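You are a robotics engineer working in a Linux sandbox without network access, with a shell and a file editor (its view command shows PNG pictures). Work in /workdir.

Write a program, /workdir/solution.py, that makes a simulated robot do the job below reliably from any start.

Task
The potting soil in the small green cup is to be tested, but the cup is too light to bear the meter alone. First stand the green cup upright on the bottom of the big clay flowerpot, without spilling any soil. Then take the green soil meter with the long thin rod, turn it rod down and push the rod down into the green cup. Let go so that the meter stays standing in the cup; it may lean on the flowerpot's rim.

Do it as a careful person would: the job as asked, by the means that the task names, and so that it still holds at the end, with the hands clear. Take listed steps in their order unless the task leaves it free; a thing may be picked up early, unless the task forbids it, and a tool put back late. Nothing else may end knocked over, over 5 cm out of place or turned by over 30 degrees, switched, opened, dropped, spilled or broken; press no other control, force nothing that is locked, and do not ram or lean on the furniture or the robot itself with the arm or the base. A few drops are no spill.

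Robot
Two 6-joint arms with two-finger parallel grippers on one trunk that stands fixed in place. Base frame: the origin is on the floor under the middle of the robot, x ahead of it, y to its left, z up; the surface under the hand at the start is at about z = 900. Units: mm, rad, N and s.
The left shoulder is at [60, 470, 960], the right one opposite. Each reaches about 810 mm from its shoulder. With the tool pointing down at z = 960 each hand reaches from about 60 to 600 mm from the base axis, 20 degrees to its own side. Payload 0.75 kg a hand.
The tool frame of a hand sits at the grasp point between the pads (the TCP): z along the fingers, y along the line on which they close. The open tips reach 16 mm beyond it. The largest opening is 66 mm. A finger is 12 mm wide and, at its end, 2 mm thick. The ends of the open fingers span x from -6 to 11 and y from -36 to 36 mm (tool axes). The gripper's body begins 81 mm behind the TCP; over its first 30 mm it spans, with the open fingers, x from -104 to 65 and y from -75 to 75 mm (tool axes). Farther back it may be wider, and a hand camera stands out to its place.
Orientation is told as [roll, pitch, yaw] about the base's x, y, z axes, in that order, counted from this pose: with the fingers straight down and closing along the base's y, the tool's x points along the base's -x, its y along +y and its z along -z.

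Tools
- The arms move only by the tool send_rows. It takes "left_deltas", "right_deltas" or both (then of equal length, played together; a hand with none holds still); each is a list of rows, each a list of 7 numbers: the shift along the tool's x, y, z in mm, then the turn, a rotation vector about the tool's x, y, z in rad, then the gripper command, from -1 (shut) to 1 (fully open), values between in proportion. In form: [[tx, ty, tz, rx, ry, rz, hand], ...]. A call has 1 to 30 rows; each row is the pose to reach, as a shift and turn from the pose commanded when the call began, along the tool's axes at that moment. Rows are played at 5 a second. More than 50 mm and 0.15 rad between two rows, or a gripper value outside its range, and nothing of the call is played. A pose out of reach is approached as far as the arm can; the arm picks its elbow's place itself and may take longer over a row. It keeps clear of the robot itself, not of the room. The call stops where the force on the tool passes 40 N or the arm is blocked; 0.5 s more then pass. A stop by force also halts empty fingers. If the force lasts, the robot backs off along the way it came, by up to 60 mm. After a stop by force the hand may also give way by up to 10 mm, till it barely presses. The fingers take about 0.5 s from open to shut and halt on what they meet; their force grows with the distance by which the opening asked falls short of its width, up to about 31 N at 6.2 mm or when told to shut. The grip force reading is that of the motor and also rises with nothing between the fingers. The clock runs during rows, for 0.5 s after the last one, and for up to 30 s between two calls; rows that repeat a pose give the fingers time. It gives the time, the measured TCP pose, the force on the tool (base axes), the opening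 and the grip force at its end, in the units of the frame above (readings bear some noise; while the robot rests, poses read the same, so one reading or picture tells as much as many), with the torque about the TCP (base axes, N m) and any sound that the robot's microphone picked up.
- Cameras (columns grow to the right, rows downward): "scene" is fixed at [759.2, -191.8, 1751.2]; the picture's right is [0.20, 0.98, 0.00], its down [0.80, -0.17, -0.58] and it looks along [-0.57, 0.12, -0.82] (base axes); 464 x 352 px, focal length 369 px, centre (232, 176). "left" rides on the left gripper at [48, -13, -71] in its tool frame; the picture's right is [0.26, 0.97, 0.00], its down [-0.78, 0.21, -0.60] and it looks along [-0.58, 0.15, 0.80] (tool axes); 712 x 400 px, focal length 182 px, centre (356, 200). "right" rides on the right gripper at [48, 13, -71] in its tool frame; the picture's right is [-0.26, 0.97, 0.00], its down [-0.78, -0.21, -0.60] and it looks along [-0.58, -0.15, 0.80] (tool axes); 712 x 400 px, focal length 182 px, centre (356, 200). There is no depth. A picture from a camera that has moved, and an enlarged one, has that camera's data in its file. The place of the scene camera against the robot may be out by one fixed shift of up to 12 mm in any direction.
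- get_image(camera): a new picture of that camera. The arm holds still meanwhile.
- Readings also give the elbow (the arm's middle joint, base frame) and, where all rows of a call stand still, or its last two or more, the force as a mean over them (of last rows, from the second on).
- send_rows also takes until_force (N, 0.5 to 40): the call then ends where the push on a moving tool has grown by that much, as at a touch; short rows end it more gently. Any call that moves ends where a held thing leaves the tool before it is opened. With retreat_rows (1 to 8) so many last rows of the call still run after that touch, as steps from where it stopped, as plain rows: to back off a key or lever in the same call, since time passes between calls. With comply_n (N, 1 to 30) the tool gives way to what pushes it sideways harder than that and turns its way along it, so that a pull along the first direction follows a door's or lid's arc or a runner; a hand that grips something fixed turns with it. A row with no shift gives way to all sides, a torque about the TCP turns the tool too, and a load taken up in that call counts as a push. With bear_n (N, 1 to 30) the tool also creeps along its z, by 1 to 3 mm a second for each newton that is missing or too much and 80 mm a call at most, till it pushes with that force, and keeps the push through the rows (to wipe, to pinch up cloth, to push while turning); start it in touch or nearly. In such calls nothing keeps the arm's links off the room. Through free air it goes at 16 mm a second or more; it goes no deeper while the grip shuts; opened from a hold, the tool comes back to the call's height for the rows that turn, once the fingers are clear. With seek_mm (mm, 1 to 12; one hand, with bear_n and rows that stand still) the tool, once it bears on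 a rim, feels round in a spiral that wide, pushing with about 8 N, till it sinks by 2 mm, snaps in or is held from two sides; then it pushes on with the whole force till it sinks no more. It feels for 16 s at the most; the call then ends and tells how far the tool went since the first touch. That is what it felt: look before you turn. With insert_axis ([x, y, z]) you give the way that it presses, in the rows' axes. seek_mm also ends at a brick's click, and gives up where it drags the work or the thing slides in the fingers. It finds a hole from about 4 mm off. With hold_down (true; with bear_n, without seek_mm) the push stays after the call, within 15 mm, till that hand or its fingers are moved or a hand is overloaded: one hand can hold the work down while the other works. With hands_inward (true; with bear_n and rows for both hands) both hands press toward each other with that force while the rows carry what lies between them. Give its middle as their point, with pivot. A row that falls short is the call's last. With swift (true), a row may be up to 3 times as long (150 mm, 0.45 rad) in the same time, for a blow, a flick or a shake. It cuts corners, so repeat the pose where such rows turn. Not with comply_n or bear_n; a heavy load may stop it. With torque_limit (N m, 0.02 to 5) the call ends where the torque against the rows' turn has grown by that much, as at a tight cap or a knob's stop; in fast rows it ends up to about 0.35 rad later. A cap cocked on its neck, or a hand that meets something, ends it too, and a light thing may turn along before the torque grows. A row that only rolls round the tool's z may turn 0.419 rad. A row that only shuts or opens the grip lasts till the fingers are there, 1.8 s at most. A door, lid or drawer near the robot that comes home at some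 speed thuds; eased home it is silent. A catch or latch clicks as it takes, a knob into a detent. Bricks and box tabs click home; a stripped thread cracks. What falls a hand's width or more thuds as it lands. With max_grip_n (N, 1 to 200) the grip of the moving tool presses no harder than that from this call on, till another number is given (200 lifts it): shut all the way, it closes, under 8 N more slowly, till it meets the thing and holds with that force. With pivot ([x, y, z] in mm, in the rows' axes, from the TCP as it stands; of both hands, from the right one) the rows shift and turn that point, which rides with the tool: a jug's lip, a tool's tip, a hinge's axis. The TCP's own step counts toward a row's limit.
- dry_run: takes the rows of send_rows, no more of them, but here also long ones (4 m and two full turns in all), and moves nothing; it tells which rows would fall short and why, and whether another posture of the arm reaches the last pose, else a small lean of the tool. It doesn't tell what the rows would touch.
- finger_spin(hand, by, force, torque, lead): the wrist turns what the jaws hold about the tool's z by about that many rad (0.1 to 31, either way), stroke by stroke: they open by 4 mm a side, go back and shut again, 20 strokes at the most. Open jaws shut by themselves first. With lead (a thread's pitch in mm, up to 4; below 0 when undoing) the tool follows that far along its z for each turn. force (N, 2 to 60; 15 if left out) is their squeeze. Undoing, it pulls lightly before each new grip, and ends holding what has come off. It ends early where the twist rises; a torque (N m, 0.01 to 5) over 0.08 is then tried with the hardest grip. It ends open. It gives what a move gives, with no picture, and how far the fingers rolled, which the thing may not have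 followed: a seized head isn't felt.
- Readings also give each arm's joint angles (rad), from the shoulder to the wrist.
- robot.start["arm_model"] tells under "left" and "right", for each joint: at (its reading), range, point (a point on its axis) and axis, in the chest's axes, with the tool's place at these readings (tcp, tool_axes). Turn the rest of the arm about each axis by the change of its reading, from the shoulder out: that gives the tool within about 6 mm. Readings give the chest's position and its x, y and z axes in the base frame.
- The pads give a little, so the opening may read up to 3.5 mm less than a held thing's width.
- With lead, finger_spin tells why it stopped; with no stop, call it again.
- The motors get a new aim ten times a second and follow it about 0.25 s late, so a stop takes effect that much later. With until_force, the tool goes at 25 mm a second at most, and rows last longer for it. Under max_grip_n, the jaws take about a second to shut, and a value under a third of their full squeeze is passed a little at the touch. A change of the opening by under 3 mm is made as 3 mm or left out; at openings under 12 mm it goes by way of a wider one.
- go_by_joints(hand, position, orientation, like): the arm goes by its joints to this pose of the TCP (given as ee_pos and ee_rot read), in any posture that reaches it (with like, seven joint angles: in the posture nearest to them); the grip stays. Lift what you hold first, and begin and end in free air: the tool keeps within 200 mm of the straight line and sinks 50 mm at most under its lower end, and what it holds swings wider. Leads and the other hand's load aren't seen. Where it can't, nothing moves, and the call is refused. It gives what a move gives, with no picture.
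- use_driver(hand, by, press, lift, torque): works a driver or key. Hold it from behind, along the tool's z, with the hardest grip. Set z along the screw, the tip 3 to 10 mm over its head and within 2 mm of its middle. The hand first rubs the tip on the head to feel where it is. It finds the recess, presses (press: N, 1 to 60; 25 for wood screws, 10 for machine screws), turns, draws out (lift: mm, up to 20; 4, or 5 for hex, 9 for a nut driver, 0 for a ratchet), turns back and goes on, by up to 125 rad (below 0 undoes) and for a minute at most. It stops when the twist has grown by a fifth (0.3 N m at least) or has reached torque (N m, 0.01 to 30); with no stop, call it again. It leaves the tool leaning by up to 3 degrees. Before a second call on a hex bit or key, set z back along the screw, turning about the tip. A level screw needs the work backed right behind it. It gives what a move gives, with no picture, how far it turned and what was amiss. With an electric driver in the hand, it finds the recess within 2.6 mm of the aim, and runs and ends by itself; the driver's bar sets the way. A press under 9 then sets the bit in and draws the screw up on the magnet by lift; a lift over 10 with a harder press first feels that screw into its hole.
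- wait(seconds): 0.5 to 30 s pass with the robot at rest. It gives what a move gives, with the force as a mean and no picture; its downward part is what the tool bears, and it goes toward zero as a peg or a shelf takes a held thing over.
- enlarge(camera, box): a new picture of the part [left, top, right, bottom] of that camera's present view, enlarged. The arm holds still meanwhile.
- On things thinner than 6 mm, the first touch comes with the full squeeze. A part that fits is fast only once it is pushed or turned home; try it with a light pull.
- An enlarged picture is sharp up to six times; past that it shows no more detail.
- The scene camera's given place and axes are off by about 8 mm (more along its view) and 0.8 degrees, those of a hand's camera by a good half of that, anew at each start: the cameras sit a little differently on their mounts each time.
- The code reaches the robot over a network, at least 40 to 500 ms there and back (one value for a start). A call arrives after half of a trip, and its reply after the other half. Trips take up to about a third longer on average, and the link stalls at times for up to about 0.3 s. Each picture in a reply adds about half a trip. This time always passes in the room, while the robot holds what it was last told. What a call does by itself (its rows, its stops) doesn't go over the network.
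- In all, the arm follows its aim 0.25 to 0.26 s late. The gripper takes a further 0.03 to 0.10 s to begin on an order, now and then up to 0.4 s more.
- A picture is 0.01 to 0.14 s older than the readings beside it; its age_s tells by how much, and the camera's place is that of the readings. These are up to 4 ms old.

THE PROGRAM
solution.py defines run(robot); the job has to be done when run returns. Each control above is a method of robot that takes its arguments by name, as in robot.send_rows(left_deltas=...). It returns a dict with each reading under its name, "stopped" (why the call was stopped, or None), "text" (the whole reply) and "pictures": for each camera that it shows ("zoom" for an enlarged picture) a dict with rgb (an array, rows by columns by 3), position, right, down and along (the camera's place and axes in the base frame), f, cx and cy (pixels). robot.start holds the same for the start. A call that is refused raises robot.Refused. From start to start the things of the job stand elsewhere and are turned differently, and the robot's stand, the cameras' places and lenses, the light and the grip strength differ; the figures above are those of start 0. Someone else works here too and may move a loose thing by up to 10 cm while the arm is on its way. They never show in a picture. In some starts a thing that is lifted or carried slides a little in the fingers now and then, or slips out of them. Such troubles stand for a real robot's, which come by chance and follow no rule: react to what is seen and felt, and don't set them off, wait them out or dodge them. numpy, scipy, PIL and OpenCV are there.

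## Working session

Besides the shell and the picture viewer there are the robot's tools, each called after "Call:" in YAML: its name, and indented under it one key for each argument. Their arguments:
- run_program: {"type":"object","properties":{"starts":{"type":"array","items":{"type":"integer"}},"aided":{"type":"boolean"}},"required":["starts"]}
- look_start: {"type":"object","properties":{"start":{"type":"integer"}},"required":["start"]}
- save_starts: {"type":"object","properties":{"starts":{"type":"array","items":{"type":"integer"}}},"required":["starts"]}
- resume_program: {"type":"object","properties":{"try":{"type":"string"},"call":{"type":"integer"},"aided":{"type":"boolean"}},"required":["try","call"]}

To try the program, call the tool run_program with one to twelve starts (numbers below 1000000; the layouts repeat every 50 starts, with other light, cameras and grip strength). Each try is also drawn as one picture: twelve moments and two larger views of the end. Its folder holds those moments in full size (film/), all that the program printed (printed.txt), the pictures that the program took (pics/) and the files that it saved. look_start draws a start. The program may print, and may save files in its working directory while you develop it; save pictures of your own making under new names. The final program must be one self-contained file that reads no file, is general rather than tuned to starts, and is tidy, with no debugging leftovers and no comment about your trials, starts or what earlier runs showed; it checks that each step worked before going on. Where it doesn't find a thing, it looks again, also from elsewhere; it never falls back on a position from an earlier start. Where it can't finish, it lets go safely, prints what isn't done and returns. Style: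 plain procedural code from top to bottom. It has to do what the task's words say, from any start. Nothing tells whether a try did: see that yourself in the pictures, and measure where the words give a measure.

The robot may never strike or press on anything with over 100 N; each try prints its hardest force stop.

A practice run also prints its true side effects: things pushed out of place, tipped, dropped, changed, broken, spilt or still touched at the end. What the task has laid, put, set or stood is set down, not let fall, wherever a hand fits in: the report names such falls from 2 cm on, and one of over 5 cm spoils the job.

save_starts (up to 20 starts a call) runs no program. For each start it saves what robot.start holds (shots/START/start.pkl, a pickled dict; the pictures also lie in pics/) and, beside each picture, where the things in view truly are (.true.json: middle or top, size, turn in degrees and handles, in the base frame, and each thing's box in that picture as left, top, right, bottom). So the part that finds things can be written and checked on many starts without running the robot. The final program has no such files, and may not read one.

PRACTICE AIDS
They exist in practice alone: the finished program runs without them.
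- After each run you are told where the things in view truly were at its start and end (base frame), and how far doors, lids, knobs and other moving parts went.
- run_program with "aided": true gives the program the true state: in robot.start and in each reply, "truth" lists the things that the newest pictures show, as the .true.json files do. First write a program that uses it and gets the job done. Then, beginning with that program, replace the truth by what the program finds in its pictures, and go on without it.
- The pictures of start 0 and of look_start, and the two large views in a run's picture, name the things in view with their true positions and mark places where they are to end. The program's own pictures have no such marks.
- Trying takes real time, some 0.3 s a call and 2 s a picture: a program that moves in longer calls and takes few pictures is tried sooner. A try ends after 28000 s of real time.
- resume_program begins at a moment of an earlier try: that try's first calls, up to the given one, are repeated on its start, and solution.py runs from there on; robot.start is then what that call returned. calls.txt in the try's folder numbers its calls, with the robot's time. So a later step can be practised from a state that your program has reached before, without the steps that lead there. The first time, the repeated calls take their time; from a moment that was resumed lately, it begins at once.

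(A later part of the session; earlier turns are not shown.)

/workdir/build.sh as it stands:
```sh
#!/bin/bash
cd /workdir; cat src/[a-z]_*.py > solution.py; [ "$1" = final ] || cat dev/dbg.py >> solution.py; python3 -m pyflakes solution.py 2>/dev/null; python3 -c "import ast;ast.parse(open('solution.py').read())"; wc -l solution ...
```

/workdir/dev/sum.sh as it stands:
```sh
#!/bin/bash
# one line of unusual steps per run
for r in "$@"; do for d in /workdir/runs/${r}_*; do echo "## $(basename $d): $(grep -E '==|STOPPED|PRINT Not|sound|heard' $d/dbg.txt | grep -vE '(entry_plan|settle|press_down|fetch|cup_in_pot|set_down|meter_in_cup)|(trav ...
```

Call:
run_program:
  starts: [2033,4039,4024,3000]
  aided: true

```text
start 2033: the program ran to its end; ended at 178 s after 101 calls; force stops 0; side effects: none; picture: runs/023_start2033/film.png
truly, at the start (base frame, mm): soil cup middle [388.0, 214.0, 943.0], turned -146.0 degrees; soil moisture meter middle [371.0, -190.0, 911.0], turned -155.0 degrees; clay plant pot middle [350.0, 60.0, 970.0], turned -90.0 degrees; orange half middle [570.0, 30.0, 918.0], turned -90.0 degrees; orange half middle [570.0, 200.0, 918.0], turned -90.0 degrees; orange half middle [570.0, 115.0, 918.0], turned -90.0 degrees; nut cracker ram middle [700.0, -180.0, 1035.0], slid to 0.1 (shut 0.0, open 47.0); lever nut cracker middle [650.0, -180.0, 985.0], turned -90.0 degrees; lemon half middle [660.0, 200.0, 914.0], turned -90.0 degrees; nut cracker lever middle [694.0, -210.0, 1152.0], turned to 0.1 degrees (shut 0.0, open 90.0); citrus press ram middle [700.0, 380.0, 1191.0], slid to 0.0 (shut 0.0, open 90.0)
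truly, at the end (base frame, mm): soil cup middle [350.0, 52.0, 951.0], turned -176.0 degrees; clay pot top [350.0, 60.0, 908.0], turned -90.0 degrees; soil moisture meter middle [354.0, 16.0, 1016.0], turned 103.0 degrees; soil cup top [350.0, 52.0, 912.0], turned -176.0 degrees; coffee mill crank middle [640.0, -518.0, 1109.0], turned to -0.0 degrees (shut 0.0, open 360.0); vacuum pump knob middle [620.0, 640.0, 1077.0], slid to -0.0 (shut 0.0, open 30.0); coffee mill drawer middle [615.0, -460.0, 931.0], slid to 0.0 (shut 0.0, open 75.0); vacuum jar lid middle [616.0, 641.0, 1011.0], turned to 0.0 degrees (shut 0.0, open 100.0); hand coffee mill middle [640.0, -460.0, 986.0], turned -90.0 degrees; sponge middle [500.0, -750.0, 916.0]; washed lettuce heart middle [618.0, -639.0, 921.0], turned -90.0 degrees; vacuum storage jar middle [626.0, 640.0, 951.0], turned -90.0 degrees
truly, parts that move: nut cracker ram slides from 0 (shut) to 47 (open) mm: 0.1 at the start, 0.1 to 0.1 on the way, 0.1 at the end; nut cracker lever turns from 0 (shut) to 90 (open) degrees: 0.1 at the start, 0.1 to 0.1 on the way, 0.1 at the end; citrus press ram slides from 0 (shut) to 90 (open) mm: 0 at the start, 0 to 0 on the way, 0 at the end; coffee mill crank turns from 0 (shut) to 360 (open) degrees: -0 at the start, -0 to -0 on the way, -0 at the end; coffee mill drawer slides from 0 (shut) to 75 (open) mm: 0 at the start, 0 to 0 on the way, 0 at the end; vacuum release key slides from 0 (shut) to 3 (open) mm: -0 at the start, -0 to -0 on the way, -0 at the end; vacuum pump knob slides from 0 (shut) to 30 (open) mm: -0 at the start, -0 to -0 on the way, -0 at the end; vacuum jar lid turns from 0 (shut) to 100 (open) degrees: 0 at the start, 0 to 0 on the way, 0 at the end
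Done: the cup stands in the flowerpot, and the meter stands in the cup

start 4039: the program ran to its end; ended at 119 s after 73 calls; force stops 0; side effects: none; picture: runs/023_start4039/film.png
truly, at the start (base frame, mm): soil cup middle [321.0, 214.0, 943.0], turned -69.0 degrees; soil moisture meter middle [346.0, -201.0, 911.0], turned -80.0 degrees; soil cup top [321.0, 214.0, 904.0], turned -69.0 degrees; clay plant pot middle [424.0, 16.0, 970.0], turned -84.0 degrees; orange half middle [570.0, 200.0, 918.0], turned -90.0 degrees; orange half middle [570.0, 30.0, 918.0], turned -90.0 degrees; lemon half middle [660.0, 200.0, 914.0], turned -90.0 degrees; lemon half middle [660.0, 115.0, 914.0], turned -90.0 degrees; lever citrus press middle [690.0, 380.0, 1077.0], turned -90.0 degrees; nut cracker ram middle [700.0, -180.0, 1035.0], slid to 0.1 (shut 0.0, open 47.0); lever nut cracker middle [650.0, -180.0, 985.0], turned -90.0 degrees; nut cracker lever middle [694.0, -210.0, 1152.0], turned to 0.1 degrees (shut 0.0, open 90.0)
truly, at the end (base frame, mm): soil cup middle [431.0, 11.0, 951.0], turned -38.0 degrees; clay pot top [424.0, 16.0, 908.0], turned -84.0 degrees; soil moisture meter middle [433.0, -20.0, 1010.0], turned 101.0 degrees; soil cup top [431.0, 11.0, 912.0], turned -38.0 degrees; coffee mill crank middle [640.0, -518.0, 1109.0], turned to -0.0 degrees (shut 0.0, open 360.0); coffee mill drawer middle [615.0, -460.0, 931.0], slid to 0.0 (shut 0.0, open 75.0); hand coffee mill middle [640.0, -460.0, 986.0], turned -90.0 degrees; sponge middle [500.0, -750.0, 916.0]; washed lettuce heart middle [618.0, -639.0, 921.0], turned -90.0 degrees
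truly, parts that move: nut cracker ram slides from 0 (shut) to 47 (open) mm: 0.1 at the start, 0.1 to 0.1 on the way, 0.1 at the end; nut cracker lever turns from 0 (shut) to 90 (open) degrees: 0.1 at the start, 0.1 to 0.1 on the way, 0.1 at the end; citrus press ram slides from 0 (shut) to 90 (open) mm: 0 at the start, 0 to 0 on the way, 0 at the end; vacuum pump knob slides from 0 (shut) to 30 (open) mm: -0 at the start, -0 to -0 on the way, -0 at the end; vacuum jar lid turns from 0 (shut) to 100 (open) degrees: 0 at the start, 0 to 0 on the way, 0 at the end; coffee mill drawer slides from 0 (shut) to 75 (open) mm: 0 at the start, 0 to 0 on the way, 0 at the end; coffee mill crank turns from 0 (shut) to 360 (open) degrees: -0 at the start, -0 to -0 on the way, -0 at the end
Done: the cup stands in the flowerpot, and the meter stands in the cup

start 4024: the program ran to its end; ended at 105 s after 74 calls; force stops 0; side effects: none; picture: runs/023_start4024/film.png
truly, at the start (base frame, mm): soil cup middle [299.0, 220.0, 943.0], turned -98.0 degrees; clay pot top [327.0, 42.0, 908.0], turned -144.0 degrees; soil moisture meter middle [343.0, -193.0, 911.0], turned 73.0 degrees; soil cup top [299.0, 220.0, 904.0], turned -98.0 degrees; clay plant pot middle [327.0, 42.0, 970.0], turned -144.0 degrees; orange half middle [570.0, 200.0, 918.0], turned -90.0 degrees; orange half middle [570.0, 115.0, 918.0], turned -90.0 degrees; orange half middle [570.0, 30.0, 918.0], turned -90.0 degrees; lemon half middle [660.0, 200.0, 914.0], turned -90.0 degrees; lemon half middle [660.0, 115.0, 914.0], turned -90.0 degrees; nut cracker ram middle [700.0, -180.0, 1035.0], slid to 0.1 (shut 0.0, open 47.0); lever nut cracker middle [650.0, -180.0, 985.0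], turned -90.0 degrees; nut cracker lever middle [694.0, -210.0, 1152.0], turned to 0.1 degrees (shut 0.0, open 90.0)
truly, at the end (base frame, mm): soil cup middle [328.0, 34.0, 951.0], turned -72.0 degrees; clay pot top [327.0, 42.0, 908.0], turned -144.0 degrees; soil moisture meter middle [335.0, -2.0, 1017.0], turned 99.0 degrees; soil cup top [328.0, 34.0, 912.0], turned -72.0 degrees; vacuum release key middle [605.0, 600.0, 1017.0], slid to -0.0 (shut 0.0, open 3.0); coffee mill crank middle [640.0, -518.0, 1109.0], turned to -0.0 degrees (shut 0.0, open 360.0); vacuum pump knob middle [620.0, 640.0, 1077.0], slid to -0.0 (shut 0.0, open 30.0); vacuum jar lid middle [616.0, 641.0, 1011.0], turned to 0.0 degrees (shut 0.0, open 100.0); coffee mill drawer middle [615.0, -460.0, 931.0], slid to 0.0 (shut 0.0, open 75.0); hand coffee mill middle [640.0, -460.0, 986.0], turned -90.0 degrees; vacuum storage jar middle [626.0, 640.0, 951.0], turned -90.0 degrees; sponge middle [500.0, -750.0, 916.0]; washed lettuce heart middle [618.0, -639.0, 921.0], turned -90.0 degrees; orange half middle [570.0, 200.0, 918.0], turned -90.0 degrees
truly, parts that move: nut cracker ram slides from 0 (shut) to 47 (open) mm: 0.1 at the start, 0.1 to 0.1 on the way, 0.1 at the end; nut cracker lever turns from 0 (shut) to 90 (open) degrees: 0.1 at the start, 0.1 to 0.1 on the way, 0.1 at the end; coffee mill drawer slides from 0 (shut) to 75 (open) mm: 0 at the start, 0 to 0 on the way, 0 at the end; baking unit top drawer slides from 0 (shut) to 405 (open) mm: 0 at the start, 0 to 0 on the way, 0 at the end; coffee mill crank turns from 0 (shut) to 360 (open) degrees: -0 at the start, -0 to -0 on the way, -0 at the end; vacuum release key slides from 0 (shut) to 3 (open) mm: -0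 at the start, -0 to -0 on the way, -0 at the end; vacuum pump knob slides from 0 (shut) to 30 (open) mm: -0 at the start, -0 to -0 on the way, -0 at the end; vacuum jar lid turns from 0 (shut) to 100 (open) degrees: 0 at the start, 0 to 0 on the way, 0 at the end
Done: the cup stands in the flowerpot, and the meter stands in the cup

start 3000: the program ran to its end; ended at 132 s after 96 calls; force stops 0; side effects: none; picture: runs/023_start3000/film.png
truly, at the start (base frame, mm): soil cup middle [277.0, 301.0, 943.0], turned 93.0 degrees; clay pot top [350.0, 60.0, 908.0], turned -90.0 degrees; soil moisture meter middle [388.0, -206.0, 911.0], turned -39.0 degrees; soil cup top [277.0, 301.0, 904.0], turned 93.0 degrees; clay plant pot middle [350.0, 60.0, 970.0], turned -90.0 degrees; orange half middle [570.0, 200.0, 918.0], turned -90.0 degrees; coffee mill crank middle [640.0, -518.0, 1109.0], turned to -0.0 degrees (shut 0.0, open 360.0); orange half middle [570.0, 115.0, 918.0], turned -90.0 degrees; lemon half middle [660.0, 200.0, 914.0], turned -90.0 degrees; coffee mill drawer middle [615.0, -460.0, 931.0], slid to 0.0 (shut 0.0, open 75.0); hand coffee mill middle [640.0, -460.0, 986.0], turned -90.0 degrees; orange half middle [570.0, 30.0, 918.0], turned -90.0 degrees; lever citrus press middle [690.0, 380.0, 1077.0], turned -90.0 degrees; sponge middle [500.0, -750.0, 916.0]; washed lettuce heart middle [618.0, -639.0, 921.0], turned -90.0 degrees; vacuum jar lid middle [616.0, 641.0, 1011.0], turned to 0.0 degrees (shut 0.0, open 100.0)
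truly, at the end (base frame, mm): soil cup middle [351.0, 52.0, 951.0], turned 140.0 degrees; clay pot top [350.0, 60.0, 908.0], turned -90.0 degrees; soil moisture meter middle [364.0, 13.0, 1017.0], turned 106.0 degrees; soil cup top [351.0, 52.0, 912.0], turned 140.0 degrees; coffee mill crank middle [640.0, -518.0, 1109.0], turned to -0.0 degrees (shut 0.0, open 360.0); vacuum release key middle [605.0, 600.0, 1017.0], slid to -0.0 (shut 0.0, open 3.0); vacuum pump knob middle [620.0, 640.0, 1077.0], slid to -0.0 (shut 0.0, open 30.0); vacuum jar lid middle [616.0, 641.0, 1011.0], turned to 0.0 degrees (shut 0.0, open 100.0); coffee mill drawer middle [615.0, -460.0, 931.0], slid to 0.0 (shut 0.0, open 75.0); hand coffee mill middle [640.0, -460.0, 986.0], turned -90.0 degrees; sponge middle [500.0, -750.0, 916.0]; vacuum storage jar middle [626.0, 640.0, 951.0], turned -90.0 degrees; washed lettuce heart middle [618.0, -639.0, 921.0], turned -90.0 degrees; orange half middle [570.0, 200.0, 918.0], turned -90.0 degrees
truly, parts that move: coffee mill crank turns from 0 (shut) to 360 (open) degrees: -0 at the start, -0 to -0 on the way, -0 at the end; coffee mill drawer slides from 0 (shut) to 75 (open) mm: 0 at the start, 0 to 0 on the way, 0 at the end; vacuum jar lid turns from 0 (shut) to 100 (open) degrees: 0 at the start, 0 to 0 on the way, 0 at the end; citrus press ram slides from 0 (shut) to 90 (open) mm: 0 at the start, 0 to 0 on the way, 0 at the end; nut cracker ram slides from 0 (shut) to 47 (open) mm: 0.1 at the start, 0.1 to 0.1 on the way, 0.1 at the end; nut cracker lever turns from 0 (shut) to 90 (open) degrees: 0.1 at the start, 0.1 to 0.1 on the way, 0.1 at the end; vacuum release key slides from 0 (shut) to 3 (open) mm: -0 at the start, -0 to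 -0 on the way, -0 at the end; vacuum pump knob slides from 0 (shut) to 30 (open) mm: -0 at the start, -0 to -0 on the way, -0 at the end
Done: the cup stands in the flowerpot, and the meter stands in the cup
```

```bash
cd /workdir && dev/sum.sh 023 | cut -c1-420 | sed 's/ tip \[[^]]*\]//g'; ./build.sh
```

```text
## 023_start2033: == FLIPPED;23 lift left cup:False;23 pick left cup:False;51 stand_cup left:True;58 rod_in_sight :False;99 stand_meter right:True;
     [ 351.4   14.2 1016.6] tilt 21.5 true [355.0, 15.0, 1016.0] t112 |  [346.7  50.7 951.7] tilt 0.0 true [350.0, 51.0, 951.0] t0
## 023_start3000: == FLIPPED;31 stand_cup left:True;37 rod_in_sight :False;51] STOPPED stopped in row 6 (right hand): the held thing left the tool;54 lift right meter:False;54 pick right meter:False;94 stand_meter right:True;
     [ 366.1   21.8 1016.8] tilt 22.2 true [364.0, 12.0, 1017.0] t113 |  [352.7  59.3 952. ] tilt 0.5 true [351.0, 52.0, 951.0] t0
## 023_start4024: == FLIPPED;29 stand_cup left:True;35 rod_in_sight :False;72 stand_meter right:True;
     [ 339.4   -3.6 1014.9] tilt 19.7 true [335.0, -2.0, 1017.0] t113 |  [327.   37.8 951.2] tilt 0.1 true [328.0, 34.0, 951.0] t0
## 023_start4039: == FLIPPED;29 stand_cup left:True;36 rod_in_sight :False;71 stand_meter right:True;
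     [ 432.3  -22.1 1013.1] tilt 23.6 true [435.0, -23.0, 1012.0] t114 |  [429.5  13.5 951.3] tilt 0.0 true [431.0, 11.0, 951.0] t0
1308 solution.py
```

```bash
cd /workdir && ls && cat build.sh && wc -l src/*.py && ls runs 2>/dev/null | tail -5
```

```text
build.sh
dev
pics
runs
shots
solution.py
src
start0
#!/bin/bash
cd /workdir; cat src/[a-z]_*.py > solution.py; [ "$1" = final ] || cat dev/dbg.py >> solution.py; python3 -m pyflakes solution.py 2>/dev/null; python3 -c "import ast;ast.parse(open('solution.py').read())"; wc -l solution.py
  153 src/a_head.py
  376 src/b_see.py
  120 src/c_move.py
  232 src/d_plan.py
  356 src/e_steps.py
 1237 total
022_start4034
023_start2033
023_start3000
023_start4024
023_start4039
```

```bash
cd /workdir && ./build.sh final && cat solution.py | sed -n 1,560p
```

```text
1237 solution.py
"""Stand the cup of soil in the flowerpot, then stand the soil meter in the cup.

Lengths are in mm, poses are 4 x 4 matrices. Every picture is used to fit the outlines of the known shapes.
The fits feed one running estimate of where the things are and how far the hands and the cameras lie off
their readings. The moves are planned against that estimate and checked in new pictures.
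"""
import cv2
import numpy as np
from scipy.optimize import least_squares
from scipy.spatial.transform import Rotation

HANDS = ("left", "right")
OTHER_HAND = {"left": "right", "right": "left"}
TABLE_Z = 900.0
WORK_AREA = ((190, 610), (-470, 520))
FREE_X = (-80.0, 605.0)
FULL_OPENING, CUP_RELEASE = 66.0, 10.0
PICK_OPENING = {"cup": 30.0, "meter": FULL_OPENING}
FIRM_DEPTH = {"cup": 9.0, "meter": 4.0}
LEEWAYS = (0, 0, 0, 0, 0, 6, 6, 6, 6)  # one for each attempt at a step: how much tighter a way into the pot may be
UP = np.array([0.0, 0.0, 1.0])
TOOL_DOWN = np.diag([-1.0, 1.0, -1.0])

# Pot and cup have their origin in the middle of their foot. The meter has it in the middle of its housing,
# with x toward the rod's tip and z out of the display.
POT_HEIGHT, POT_FLOOR, POT_BORE = 140.0, 8.0, 69.5
CUP_HEIGHT, CUP_FLOOR, CUP_FOOT, CUP_RIM = 87.0, 4.0, 32.6, 39.0
WALLS = {"pot": (([8, 104, 112, 140], [45, 62, 67, POT_BORE]), ([0, 104, 107, 140], [50, 69, 76, 77.5])),
         "cup": (([0, CUP_HEIGHT], [CUP_FOOT - 3, CUP_RIM - 3]), ([0, CUP_HEIGHT], [CUP_FOOT, CUP_RIM]))}
HOUSING = np.array([40.0, 22.0, 11.0])
ROD_TIP = 180.0


# ---------------------------------------------------------------- geometry

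def unit(v):
    return np.asarray(v, float) / (np.linalg.norm(v) + 1e-12)


def heading(degrees):
    return np.array([np.cos(np.radians(degrees)), np.sin(np.radians(degrees)), 0.0])


def bearing(v):
    return np.degrees(np.arctan2(v[1], v[0]))


def turn(axis, degrees):
    return cv2.Rodrigues(unit(axis) * np.radians(degrees))[0]


def rotation_vector(matrix):
    return Rotation.from_matrix(matrix).as_rotvec()


def angle_between(a, b):
    return np.degrees(np.arccos(np.clip(unit(a) @ unit(b), -1, 1)))


def pose_of(position=(0, 0, 0), axes=np.eye(3)):
    pose = np.eye(4)
    pose[:3, :3], pose[:3, 3] = axes, position
    return pose


def inverse(pose):
    return pose_of(-pose[:3, :3].T @ pose[:3, 3], pose[:3, :3].T)


def carry(pose, points):
    return np.asarray(points, float) @ pose[:3, :3].T + pose[:3, 3]


def shifted(pose, by):
    return pose_of(pose[:3, 3] + by, pose[:3, :3])


def backed(pose, by):
    return shifted(pose, -by * pose[:3, 2])


def nudged(pose, change):
    """The pose shifted by change[:3] and turned about its own origin by the rotation vector change[3:]."""
    return pose_of(pose[:3, 3] + change[:3], cv2.Rodrigues(np.array(change[3:], float))[0] @ pose[:3, :3])


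def difference(start, end):
    return np.r_[end[:3, 3] - start[:3, 3], rotation_vector(end[:3, :3] @ start[:3, :3].T)]


def apart(a, b):
    """Distance and angle in degrees between two poses."""
    change = difference(a, b)
    return np.linalg.norm(change[:3]), np.degrees(np.linalg.norm(change[3:]))


# ---------------------------------------------------------------- shapes

def rings(profile, count=48):
    a = np.linspace(0, 2 * np.pi, count, endpoint=False)
    return np.vstack([np.c_[r * np.cos(a), r * np.sin(a), np.full(count, z)] for r, z in profile])


def grid(xs, ys, zs):
    return np.array([[x, y, z] for x in xs for y in ys for z in zs], float)


def rounded_box(half, radius):
    ball = rings([(radius * np.cos(a), radius * np.sin(a)) for a in np.radians(np.arange(-90, 91, 18))], 20)
    return np.vstack([ball[(ball * corner >= -1e-6).all(1)] + corner * (half - radius)
                      for corner in grid((-1, 1), (-1, 1), (-1, 1))])


def slab(*sections):
    """Points along the edges of a body given by cross-sections (x from, x to, y from, y to, z)."""
    corners = np.array([[(x0, y0, z), (x1, y0, z), (x1, y1, z), (x0, y1, z)] for x0, x1, y0, y1, z in sections], float)
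    starts, ends = np.vstack([*corners, *corners[:-1]]), np.vstack([*np.roll(corners, 1, 1), *corners[1:]])
    return np.vstack([np.linspace(a, b, 2 + int(np.linalg.norm(b - a) / 9))[:-1] for a, b in zip(starts, ends)])


def both(finger, opening):
    return [(finger + [0, opening / 2, 0]) * [1, side, 1] for side in (1, -1)]


def hand_points(opening):
    return np.vstack([*both(FINGER, opening), HAND_BODY])


PADS = np.array([4.0, 0.0, 10.0])
FINGER_END = np.vstack([grid((-0.7, 9.1), (0, 1.5), [16]), grid((-16.4, 14), [4.1], [-30]),
                        grid((-15, 18.7), [20.6], [-30])])
FINGER = slab((-2, 9, 0, 2, 16), (-18, 19, 4, 21, -30), (-28, 29, 7, 26, -52), (-20, 21, 7, 27, -62),
              (-20, 21, 7, 27, -75))
HAND_BODY = np.vstack([slab((-22, 22, -77, 77, -75), (-30, 30, -77, 77, -104)),
                       slab((42, 65, -24, 24, -71), (20, 65, -24, 24, -95)),
                       slab((-108, -62, -25, 25, -98), (-118, -35, -25, 25, -145)),
                       slab((-42, 25, -32, 32, -88), (-35, 35, -35, 35, -235))])

# A thing's outline is the union of the convex hulls of its parts; its filling is used to search for it.
PARTS = {"pot": [rings([(48.5, 0), (50, 2), (69.5, 106.7)]),
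                 rings([(74, 106.7), (76, 109.7), (77.5, 137.4), (77, POT_HEIGHT)])],
         "cup": [rings([(CUP_FOOT, 0), (CUP_RIM, CUP_HEIGHT)]), rings([(CUP_RIM, CUP_HEIGHT)])],
         "meter": [rounded_box(HOUSING, 6.0)]}
FILLING = {"pot": rings([(44, 6), (52, 45), (60, 85), (71, 132), (35, 132)], 12),
           "cup": rings([(28, 4), (31, 42), (34, 82), (15, 82)], 10),
           "meter": grid(np.linspace(-35, 35, 6), (-18, 18), (-3, 9))}
ROD = grid(np.linspace(HOUSING[0] + 8, ROD_TIP, 20), [0], [0])
SURFACE = {"cup": rings(np.linspace((CUP_FOOT, 0), (CUP_RIM, CUP_HEIGHT), 9), 20),
           "meter": np.vstack([slab((-40, 40, -22, 22, -11), (-40, 40, -22, 22, 11)), ROD])}
TIP_FRAME = pose_of((ROD_TIP, 0, 0), turn((0, 1, 0), -90))
POT_MOUTH = rings([(POT_BORE, POT_HEIGHT)])
COLOUR = {"pot": "clay", "cup": "green", "meter": "green"}
REST_HEIGHT = {"pot": 0.0, "cup": 0.0, "meter": HOUSING[2]}


# ---------------------------------------------------------------- the estimate

BLOCKS = ("scene", "left", "right", "left camera", "right camera", "pot", "cup", "meter")


def block(name):
    return slice(6 * BLOCKS.index(name), 6 * BLOCKS.index(name) + 6)


def variances(mm, degrees):
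    return np.diag(np.r_[np.broadcast_to(mm, 3), np.radians(np.broadcast_to(degrees, 3))] ** 2)


def loosen(w, name, mm, degrees):
    w["cov"][block(name), block(name)] += variances(mm, degrees)


def reset(w, name, pose, mm, degrees):
    w["poses"][name] = pose
    w["cov"][block(name), :] = w["cov"][:, block(name)] = 0
    loosen(w, name, mm, degrees)


def read_pose(w, hand):
    axes = Rotation.from_euler("xyz", w["readings"][hand + "_ee_rot"]).as_matrix() @ TOOL_DOWN
    return pose_of(w["readings"][hand + "_ee_pos"], axes)


def hand_pose(w, hand, poses=None):
    """Where the hand truly is: its reading plus its estimated error."""
    error, read = (poses or w["poses"])[hand], w["read"][hand]
    return pose_of(read[:3, 3] + error[:3, 3], error[:3, :3] @ read[:3, :3])


def thing_pose(w, name, poses=None):
    """A held thing is kept in the frame of its hand, any other in the base frame."""
    pose, hand = (poses or w["poses"])[name], w["holder"].get(name)
    return hand_pose(w, hand, poses) @ pose if hand else pose


def camera_pose(w, camera, poses=None):
    poses = poses or w["poses"]
    return poses["scene"] if camera == "scene" else hand_pose(w, camera, poses) @ poses[camera + " camera"]


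def take_readings(w, reply):
    """Keep the newest readings. A hand's error changes with its posture, so a move makes it less certain."""
    w["readings"].update({key: value for key, value in reply.items() if key.startswith(HANDS)})
    for hand in HANDS:
        read = read_pose(w, hand)
        mm, degrees = apart(w["read"].get(hand, read), read)
        loosen(w, hand, np.sqrt(0.03 * mm + 0.1 * degrees), np.sqrt(0.002 * mm + 0.02 * degrees))
        w["read"][hand] = read
    return reply


def new_world(robot):
    """The estimate before anything is found. All functions pass it along as w."""
    w = {"robot": robot, "readings": {}, "read": {}, "poses": {}, "cov": np.zeros((6 * len(BLOCKS),) * 2),
         "holder": {}, "seen": set(), "light": {}, "opening": dict.fromkeys(HANDS, FULL_OPENING)}
    take_readings(w, robot.start)
    for camera, picture in robot.start["pictures"].items():
        told = pose_of(picture["position"], np.c_[picture["right"], picture["down"], picture["along"]])
        told[:3, :3] = Rotation.from_matrix(told[:3, :3]).as_matrix()
        w["light"][camera] = table_colour(picture["rgb"])
        if camera == "scene":
            reset(w, "scene", told, 10, 0.7)
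        else:
            reset(w, camera, np.eye(4), 5, 2.5)
            reset(w, camera + " camera", inverse(w["read"][camera]) @ told, 5, 0.4)
    for name in PARTS:
        reset(w, name, pose_of(), 1000, 90)
    return w


# ---------------------------------------------------------------- pictures

def chroma(rgb):
    smooth = cv2.GaussianBlur(rgb.astype(np.float32), (0, 0), 0.8) + 4
    return smooth, np.log(smooth[..., 1] / smooth[..., 0]), np.log(smooth[..., 1] / smooth[..., 2])


def table_colour(rgb):
    """Colour cast and brightness of the pale worktop, against which all colours are judged."""
    smooth, over_red, over_blue = chroma(rgb)
    bright = smooth[..., 1] > 0.65 * np.percentile(smooth[..., 1], 90)
    pale = bright & (smooth.max(2) < 252) & (abs(over_red + 0.07) < 0.15) & (abs(over_blue - 0.18) < 0.18)
    pale = pale if pale.sum() > 500 else bright
    return np.median(over_red[pale]), np.median(over_blue[pale]), np.percentile(smooth[..., 1][bright], 60)


def make_view(w, camera, picture):
    """A picture with its colour masks."""
    smooth, over_red, over_blue = chroma(picture["rgb"])
    red_cast, blue_cast, brightness = w["light"][camera]
    over_red, over_blue = over_red - red_cast, over_blue - blue_cast
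    red, green, blue = np.moveaxis(smooth, 2, 0)
    view = {"camera": camera, "rgb": picture["rgb"], "f": picture["f"], "centre": (picture["cx"], picture["cy"]),
            "green": (over_red > 0.05) & (over_blue > 0.08) & (over_red + over_blue / 2 > 0.2) & (green > blue + 6),
            "clay": (over_red < -0.34) & (over_blue > 0.05) & (over_blue < 0.85) & (red > green + 14),
            "pale": (abs(over_red) < 0.11) & (abs(over_blue) < 0.22) & (green > 0.4 * brightness)}
    view["dark"] = (smooth.max(2) < 0.52 * brightness) & ~view["green"] & (over_red > -0.25)
    around = cv2.morphologyEx(blue, cv2.MORPH_CLOSE, np.ones((15, 15), np.uint8))
    view["rod"] = (blue < 0.75 * around) & (over_red < -0.12)
    view["fingers"] = np.zeros_like(view["dark"])
    if camera != "scene":
        fingers = both(FINGER, w["readings"][camera + "_grip_width"])
        shape = drawn(view, [carry(inverse(w["poses"][camera + " camera"]), finger) for finger in fingers])
        view["fingers"] = grown(shape, 15) & ~view["green"] & ~view["pale"] & (over_red > -0.34)
    return view


def project(view, points):
    """Pixel places of points given in the camera's frame."""
    return view["f"] * points[..., :2] / np.maximum(points[..., 2:], 5.0) + view["centre"]


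def drawn(view, parts):
    """The mask that convex parts, given in the camera's frame, cover."""
    mask = np.zeros(view["rgb"].shape[:2], np.uint8)
    for part in parts:
        pixels = np.clip(project(view, part) - 0.5, -9000, 9000)
        cv2.fillConvexPoly(mask, cv2.convexHull(np.round(pixels).astype(np.int32)), 1)
    return mask > 0


def grown(mask, size):
    return cv2.dilate(mask.astype(np.uint8), np.ones((size, size), np.uint8)) > 0


def in_view(w, view, name, parts, poses=None):
    """Parts of a thing in the camera's frame."""
    seen_from = inverse(camera_pose(w, view["camera"], poses)) @ thing_pose(w, name, poses)
    return [carry(seen_from, part) for part in parts]


def sample(image, pixels, outside=0):
    at = np.floor(pixels).astype(int)
    inside = (at >= 0).all(-1) & (at < image.shape[1::-1]).all(-1)
    return np.where(inside, image[at[..., 1] * inside, at[..., 0] * inside], outside)


def share(w, view, mask, points):
    """The share of some points of the room that show within a mask."""
    return sample(mask, project(view, carry(inverse(camera_pose(w, view["camera"])), points))).mean()


def near_edge(w, view):
    """How far ahead the pale worktop begins."""
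    xs = np.arange(140, 340, 4)
    pale = np.array([share(w, view, view["pale"], grid([x], range(-500, 600, 10), [TABLE_Z])) for x in xs])
    steps = pale[4:] - pale[:-4]
    return int(xs[3 + np.argmax(steps > 0.6 * steps.max())])


def edge_points(view, colour, hiding):
    """Sub-pixel border points of a colour and their normals, without those that border on a hiding colour."""
    mask = cv2.morphologyEx(view[colour].astype(np.uint8), cv2.MORPH_OPEN, np.ones((3, 3), np.uint8))
    borders = [b for b in cv2.findContours(mask, cv2.RETR_EXTERNAL, cv2.CHAIN_APPROX_NONE)[0] if len(b) > 20]
    at = np.vstack([b[:, 0] for b in borders] + [np.zeros((0, 2), int)])
    at = at[(at > 3).all(1) & (at < np.array(mask.shape[::-1]) - 4).all(1)]
    if not len(at):
        return np.zeros((0, 2)), np.zeros((0, 2))
    filled = cv2.drawContours(np.zeros(mask.shape, np.float32), borders, -1, 1, -1)
    down, right = np.gradient(cv2.GaussianBlur(filled, (0, 0), 2.0))
    normals = -np.c_[right[at[:, 1], at[:, 0]], down[at[:, 1], at[:, 0]]]
    normals /= np.linalg.norm(normals, axis=1, keepdims=True) + 1e-9
    steps = np.arange(-2.5, 3.6, 0.5)
    across = (at[:, None] + steps[:, None] * normals[:, None]).astype(np.float32)
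    colours = cv2.remap(view["rgb"].astype(np.float32), across[..., 0], across[..., 1], cv2.INTER_LINEAR)
    contrast = colours[:, :1] - colours[:, -1:]
    inside = np.clip(((colours - colours[:, -1:]) * contrast).sum(2) / ((contrast ** 2).sum(2) + 1e-6), 0, 1)
    points = at + 0.5 + (steps[0] + 0.5 * (inside.sum(1) - 0.5))[:, None] * normals
    keep = np.linalg.norm(contrast[:, 0], axis=1) > 15
    for other in hiding:
        keep &= sample(view[other], points + 4 * normals) == 0
    return points[keep], normals[keep]


def outline_distance(view, parts, points, inner=False):
    """How far pixels lie outside the outline of some convex parts, the outline's normal there, and the blend of
    the parts' corners that makes the outline there. With inner, a part's outline also counts within another part."""
    each, pixels, first = np.arange(len(points)), project(view, np.vstack(parts)), 0
    distances, normals, blends = [], [], np.zeros((len(parts), len(points), len(pixels)))
    for part, blend in zip(parts, blends):
        hull = first + cv2.convexHull(pixels[first:first + len(part)].astype(np.float32), returnPoints=False)[:, 0]
        corners, first = pixels[hull], first + len(part)
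        sides = np.roll(corners, -1, 0) - corners
        lengths = np.linalg.norm(sides, axis=1) + 1e-9
        outward = sides[:, ::-1] * [1, -1] / lengths[:, None]
        beyond = points @ outward.T - (corners * outward).sum(1)
        side = beyond.argmax(1)
        along = np.clip(((points - corners[side]) * sides[side]).sum(1) / lengths[side] ** 2, 0, 1)
        blend[each, hull[side]], blend[each, np.roll(hull, -1)[side]] = 1 - along, along
        distances.append(beyond[each, side])
        normals.append(outward[side])
    nearest = np.argmin(np.abs(distances) if inner else distances, 0)
    return np.array(distances)[nearest, each], np.array(normals)[nearest, each], blends[nearest, each]


def fit_outline(w, view, names, parts_at, edges, gate, blur):
    """One iterated Kalman update of the named blocks, which lays an outline on the edge points near it.

    Nothing is stored: the result holds the new poses and covariance and tells how well they fit.
    """
    prior = np.linalg.inv(w["cov"])
    columns = np.concatenate([np.arange(len(prior))[block(name)] for name in names])
    change, inner = np.zeros(len(prior)), "cup" in names
    pixels = project(view, np.vstack(parts_at(w["poses"])))
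    about = ((edges[0] > pixels.min(0) - 2 * gate) & (edges[0] < pixels.max(0) + 2 * gate)).all(1)
    points, normals = edges[0][about], edges[1][about]

    def changed(by, which):
        return {**w["poses"], **{name: nudged(w["poses"][name], by[block(name)]) for name in which}}

    for width in np.r_[np.geomspace(gate, 4 * blur, 9), 4 * blur, 4 * blur]:
        parts = parts_at(changed(change, names))
        gaps, outward, blends = outline_distance(view, parts, points, inner)
        near = np.flatnonzero((abs(gaps) < width) & ((outward * normals).sum(1) > 0.7))
        if len(near) < 15:
            return None
        pixels, slopes = project(view, np.vstack(parts)), np.zeros((len(near), len(prior)))
        for column in columns:
            moved = project(view, np.vstack(parts_at(changed(change + 1e-4 * np.eye(len(prior))[column], names))))
            slopes[:, column] = (blends[near] @ (pixels - moved) * outward[near]).sum(1) / 1e-4
        noise = max(blur, width / 8) ** 2 * max(1, len(near) / 25)
        weighted = slopes.T / (noise * (1 + (3 * gaps[near] / width) ** 2))
        information = prior + weighted @ slopes
        change = change - np.linalg.solve(information, weighted @ gaps[near] + prior @ change)
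    poses, cov = changed(change, BLOCKS), np.linalg.inv(information)
    gaps, outward, _ = outline_distance(view, parts_at(poses), points, inner)
    facing = (outward * normals).sum(1) > 0.7
    hits = np.sum(facing & (abs(gaps) < 2.5 * blur))
    return {"poses": poses, "cov": (cov + cov.T) / 2, "surprise": change @ prior @ change, "hits": hits,
            "agreement": hits / max(1, np.sum(facing & (abs(gaps) < 14 * blur)))}


def calibrate_camera(w, view):
    """Find where a hand's camera truly sits, from the outline of the open fingers."""
    mount = view["camera"] + " camera"
    fingers = both(FINGER_END, w["readings"][view["camera"] + "_grip_width"])
    points, normals = edge_points(view, "dark", [])
    tips = project(view, carry(inverse(w["poses"][mount]), [finger[:4].mean(0) for finger in fingers]))
    near = np.linalg.norm(points[:, None] - tips, axis=2).min(1) < 0.45 * np.linalg.norm(tips[0] - tips[1])
    fit = fit_outline(w, view, [mount], lambda poses: [carry(inverse(poses[mount]), f) for f in fingers],
                      (points[near], normals[near]), 30, 0.4)
    if fit is None or fit["hits"] < 120 or fit["agreement"] < 0.7:
        return False
    w.update(poses=fit["poses"], cov=fit["cov"])
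    return True


def hidden(view, name):
    """The pixels where something else may stand in front of the thing."""
    return view["dark"] | view["green" if name == "pot" else "clay"]


def search(w, view, name):
    """The place on the worktop where the thing would best explain the picture, or None."""
    to_camera = inverse(camera_pose(w, view["camera"]))
    wanted = view[COLOUR[name]].copy()
    if name == "meter" and "cup" in w["seen"]:
        wanted &= ~grown(drawn(view, in_view(w, view, "cup", PARTS["cup"])), 7)
    worth = np.where(wanted, 1.0, np.where(hidden(view, name), 0.0, -0.6))
    places = grid(np.arange(*WORK_AREA[0], 6), np.arange(*WORK_AREA[1], 6), [TABLE_Z + REST_HEIGHT[name]])
    places = places[sample(grown(wanted, 31), project(view, carry(to_camera, places + FILLING[name].mean(0)))) > 0]
    rod = cv2.GaussianBlur(grown(view["rod"], 5).astype(np.float32), (0, 0), 1.5)
    best, best_score = None, 0.0
    for yaw in range(0, 360, 4) if name == "meter" else [0]:
        axes = turn(UP, yaw)
        inner = carry(to_camera, places[:, None] + FILLING[name] @ axes.T)
        score = (sample(worth, project(view, inner)) / np.maximum(inner[..., 2], 30) ** 2).mean(1)
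        if name == "meter":
            score *= 0.2 + sample(rod, project(view, carry(to_camera, places[:, None] + ROD @ axes.T))).mean(1)
        if len(score) and score.max() > best_score:
            best, best_score = pose_of(places[score.argmax()], axes), score.max()
    return best


def fit_thing(w, view, name, gate):
    """Fit a thing near where it is expected. The fit, or None if the picture doesn't bear it out."""
    names = {name, view["camera"], w["holder"].get(name)} - {None}
    scale = view["f"] / max(in_view(w, view, name, PARTS[name])[0][:, 2].mean(), 40)
    points, normals = edge_points(view, COLOUR[name], ["fingers", "green"] if name == "pot" else ["fingers"])
    if name != "pot" and "pot" in w["seen"] and len(points):
        pot = in_view(w, view, "pot", PARTS["pot"] + [POT_MOUTH])
        clear = abs(outline_distance(view, pot, points, True)[0]) > 1 + 2 * scale
        points, normals = points[clear], normals[clear]
    other, own = {"cup": "meter", "meter": "cup"}.get(name), np.ones_like(view["dark"])
    if other in w["seen"] and in_view(w, view, other, PARTS[other])[0][:, 2].min() > 20:
        own = ~grown(drawn(view, in_view(w, view, other, PARTS[other])), 5)
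        points, normals = points[sample(own, points) > 0], normals[sample(own, points) > 0]
    fit = fit_outline(w, view, names, lambda poses: in_view(w, view, name, PARTS[name], poses), (points, normals),
                      max(gate * scale, 4), max(0.4, 0.35 * scale))
    if fit is None:
        return None
    shape = drawn(view, in_view(w, view, name, PARTS[name], fit["poses"]))
    around = grown(shape, 5 + 2 * int(5 * scale)) & ~grown(shape, 3 + 2 * int(1.5 * scale)) & own
    fit["cover"] = np.sum(shape & view[COLOUR[name]]) / max(1, np.sum(shape & ~hidden(view, name)))
    fit["leak"] = np.sum(around & view[COLOUR[name]]) / max(1, np.sum(around))
    sharp = fit["hits"] > max(30, 50 * scale) and fit["agreement"] > 0.6
    return fit if sharp and fit["cover"] > 0.55 and fit["leak"] < 0.22 and fit["surprise"] < 25 else None


def track(w, view, name, gate=20):
    """Update the estimate if the thing shows about where it is expected."""
    fit = fit_thing(w, view, name, gate) if name in w["seen"] else None
    if fit:
        w.update(poses=fit["poses"], cov=fit["cov"])
    return bool(fit)


def supposing(w):
    """A copy of the estimate to try something on."""
    return {**w, "poses": dict(w["poses"]), "cov": w["cov"].copy(), "holder": dict(w["holder"]), "seen": set(w["seen"])}


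def try_at(w, view, name, pose, mm, degrees, gate=14):
    """Adopt a new place for a thing that isn't held if the picture bears it out."""
    trial = supposing(w)
    trial["holder"][name] = None
    trial["seen"].add(name)
    reset(trial, name, pose, mm, degrees)
    if not track(trial, view, name, gate):
        return False
    w.update(trial)
    return True


def locate(w, view, name):
    """Update the estimate of a thing on the worktop, which may have been moved since it was last seen."""
    loosen(w, name, (0.7, 0.7, 0), (0, 0, 0.5 * (name == "meter")))
    if track(w, view, name):
        return True
    place = search(w, view, name)
    return place is not None and try_at(w, view, name, place, (30, 30, 0.3), (0.1, 0.1, 0.1 + 15 * (name == "meter")))


def rod_in_sight(w, view):
    """Whether the rod shows at the end of the housing where it is expected. If not, the estimate is turned round."""
    if share(w, view, grown(view["rod"], 5), carry(w["poses"]["meter"], ROD)) > 0.4:
        return True
    w["poses"]["meter"] = w["poses"]["meter"] @ pose_of(axes=turn(UP, 180))
    return False


def allow_turn(w, name, about, mm, degrees):
    """Loosen a thing for shifts and for turns about a point, all in the frame in which it is kept."""
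    lever = np.eye(6)
    lever[:3, 3:] = np.cross(np.eye(3), w["poses"][name][:3, 3] - about).T
    w["cov"][block(name), block(name)] += lever @ variances(mm, degrees) @ lever.T


def grip_depth(name, pose):
    """How far the pads are within the edges of a thing that has this pose in the hand; below 0 they are off it."""
    pads = carry(inverse(pose), PADS)
    if name == "cup":
        return min(CUP_HEIGHT - pads[2], 22 - 3 * abs(np.hypot(*pads[:2]) - CUP_RIM + 2))
    return min((HOUSING - abs(pads))[:2].min(), HOUSING[2] - pads[2])


def in_fingers(w, view, name):
    """Update where a thing sits in the fingers: as before, slid a little or swung round. False if it isn't there."""
    best, most = None, 0
    for mm, degrees, gate, weight in ((0.3, 0.3, 2, 1.0), ((4, 0.5, 4), (1, 3, 1), 15, 0.85),
                                      ((8, 1, 8), (3, 20, 3), 30, 0.75)):
        trial = supposing(w)
        allow_turn(trial, name, PADS, mm, degrees)
        fit = fit_thing(trial, view, name, gate)
        if fit and grip_depth(name, fit["poses"][name]) > -7 and weight * fit["hits"] > most:
            best, most = fit, weight * fit["hits"]
    if best:
        w.update(poses=best["poses"], cov=best["cov"])
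    return bool(best)


# ---------------------------------------------------------------- looking

def hand_view(w, hand):
    return make_view(w, hand, w["robot"].get_image(camera=hand)["pictures"][hand])


def scene_view(w, around=None, radius=170):
    """The whole picture of the scene camera, or an enlarged part around a point."""
    if around is not None:
        whole = w["robot"].start["pictures"]["scene"]
        size = np.array(whole["rgb"].shape[1::-1])
        point = carry(inverse(w["poses"]["scene"]), around)
        half = size * min(0.5, radius * whole["f"] / max(point[2], 100) / size[1])
        middle = np.clip(whole["f"] * point[:2] / max(point[2], 100) + (whole["cx"], whole["cy"]), half, size - half)
        if half[0] < 0.45 * size[0]:
            box = [int(round(v)) for v in (*(middle - half), *(middle + half))]
            return make_view(w, "scene", w["robot"].enlarge(camera="scene", box=box)["pictures"]["zoom"])
    return make_view(w, "scene", w["robot"].get_image(camera="scene")["pictures"]["scene"])


# ---------------------------------------------------------------- the arms

LINK_TO_TOOL = np.array([[0.0, 0, 1], [0, 1, 0], [-1, 0, 0]])


def arm_of(w, hand):
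    """The shoulder's place and the lengths of upper arm, forearm and hand."""
    if hand + " arm" not in w:
        start = w["robot"].start
```

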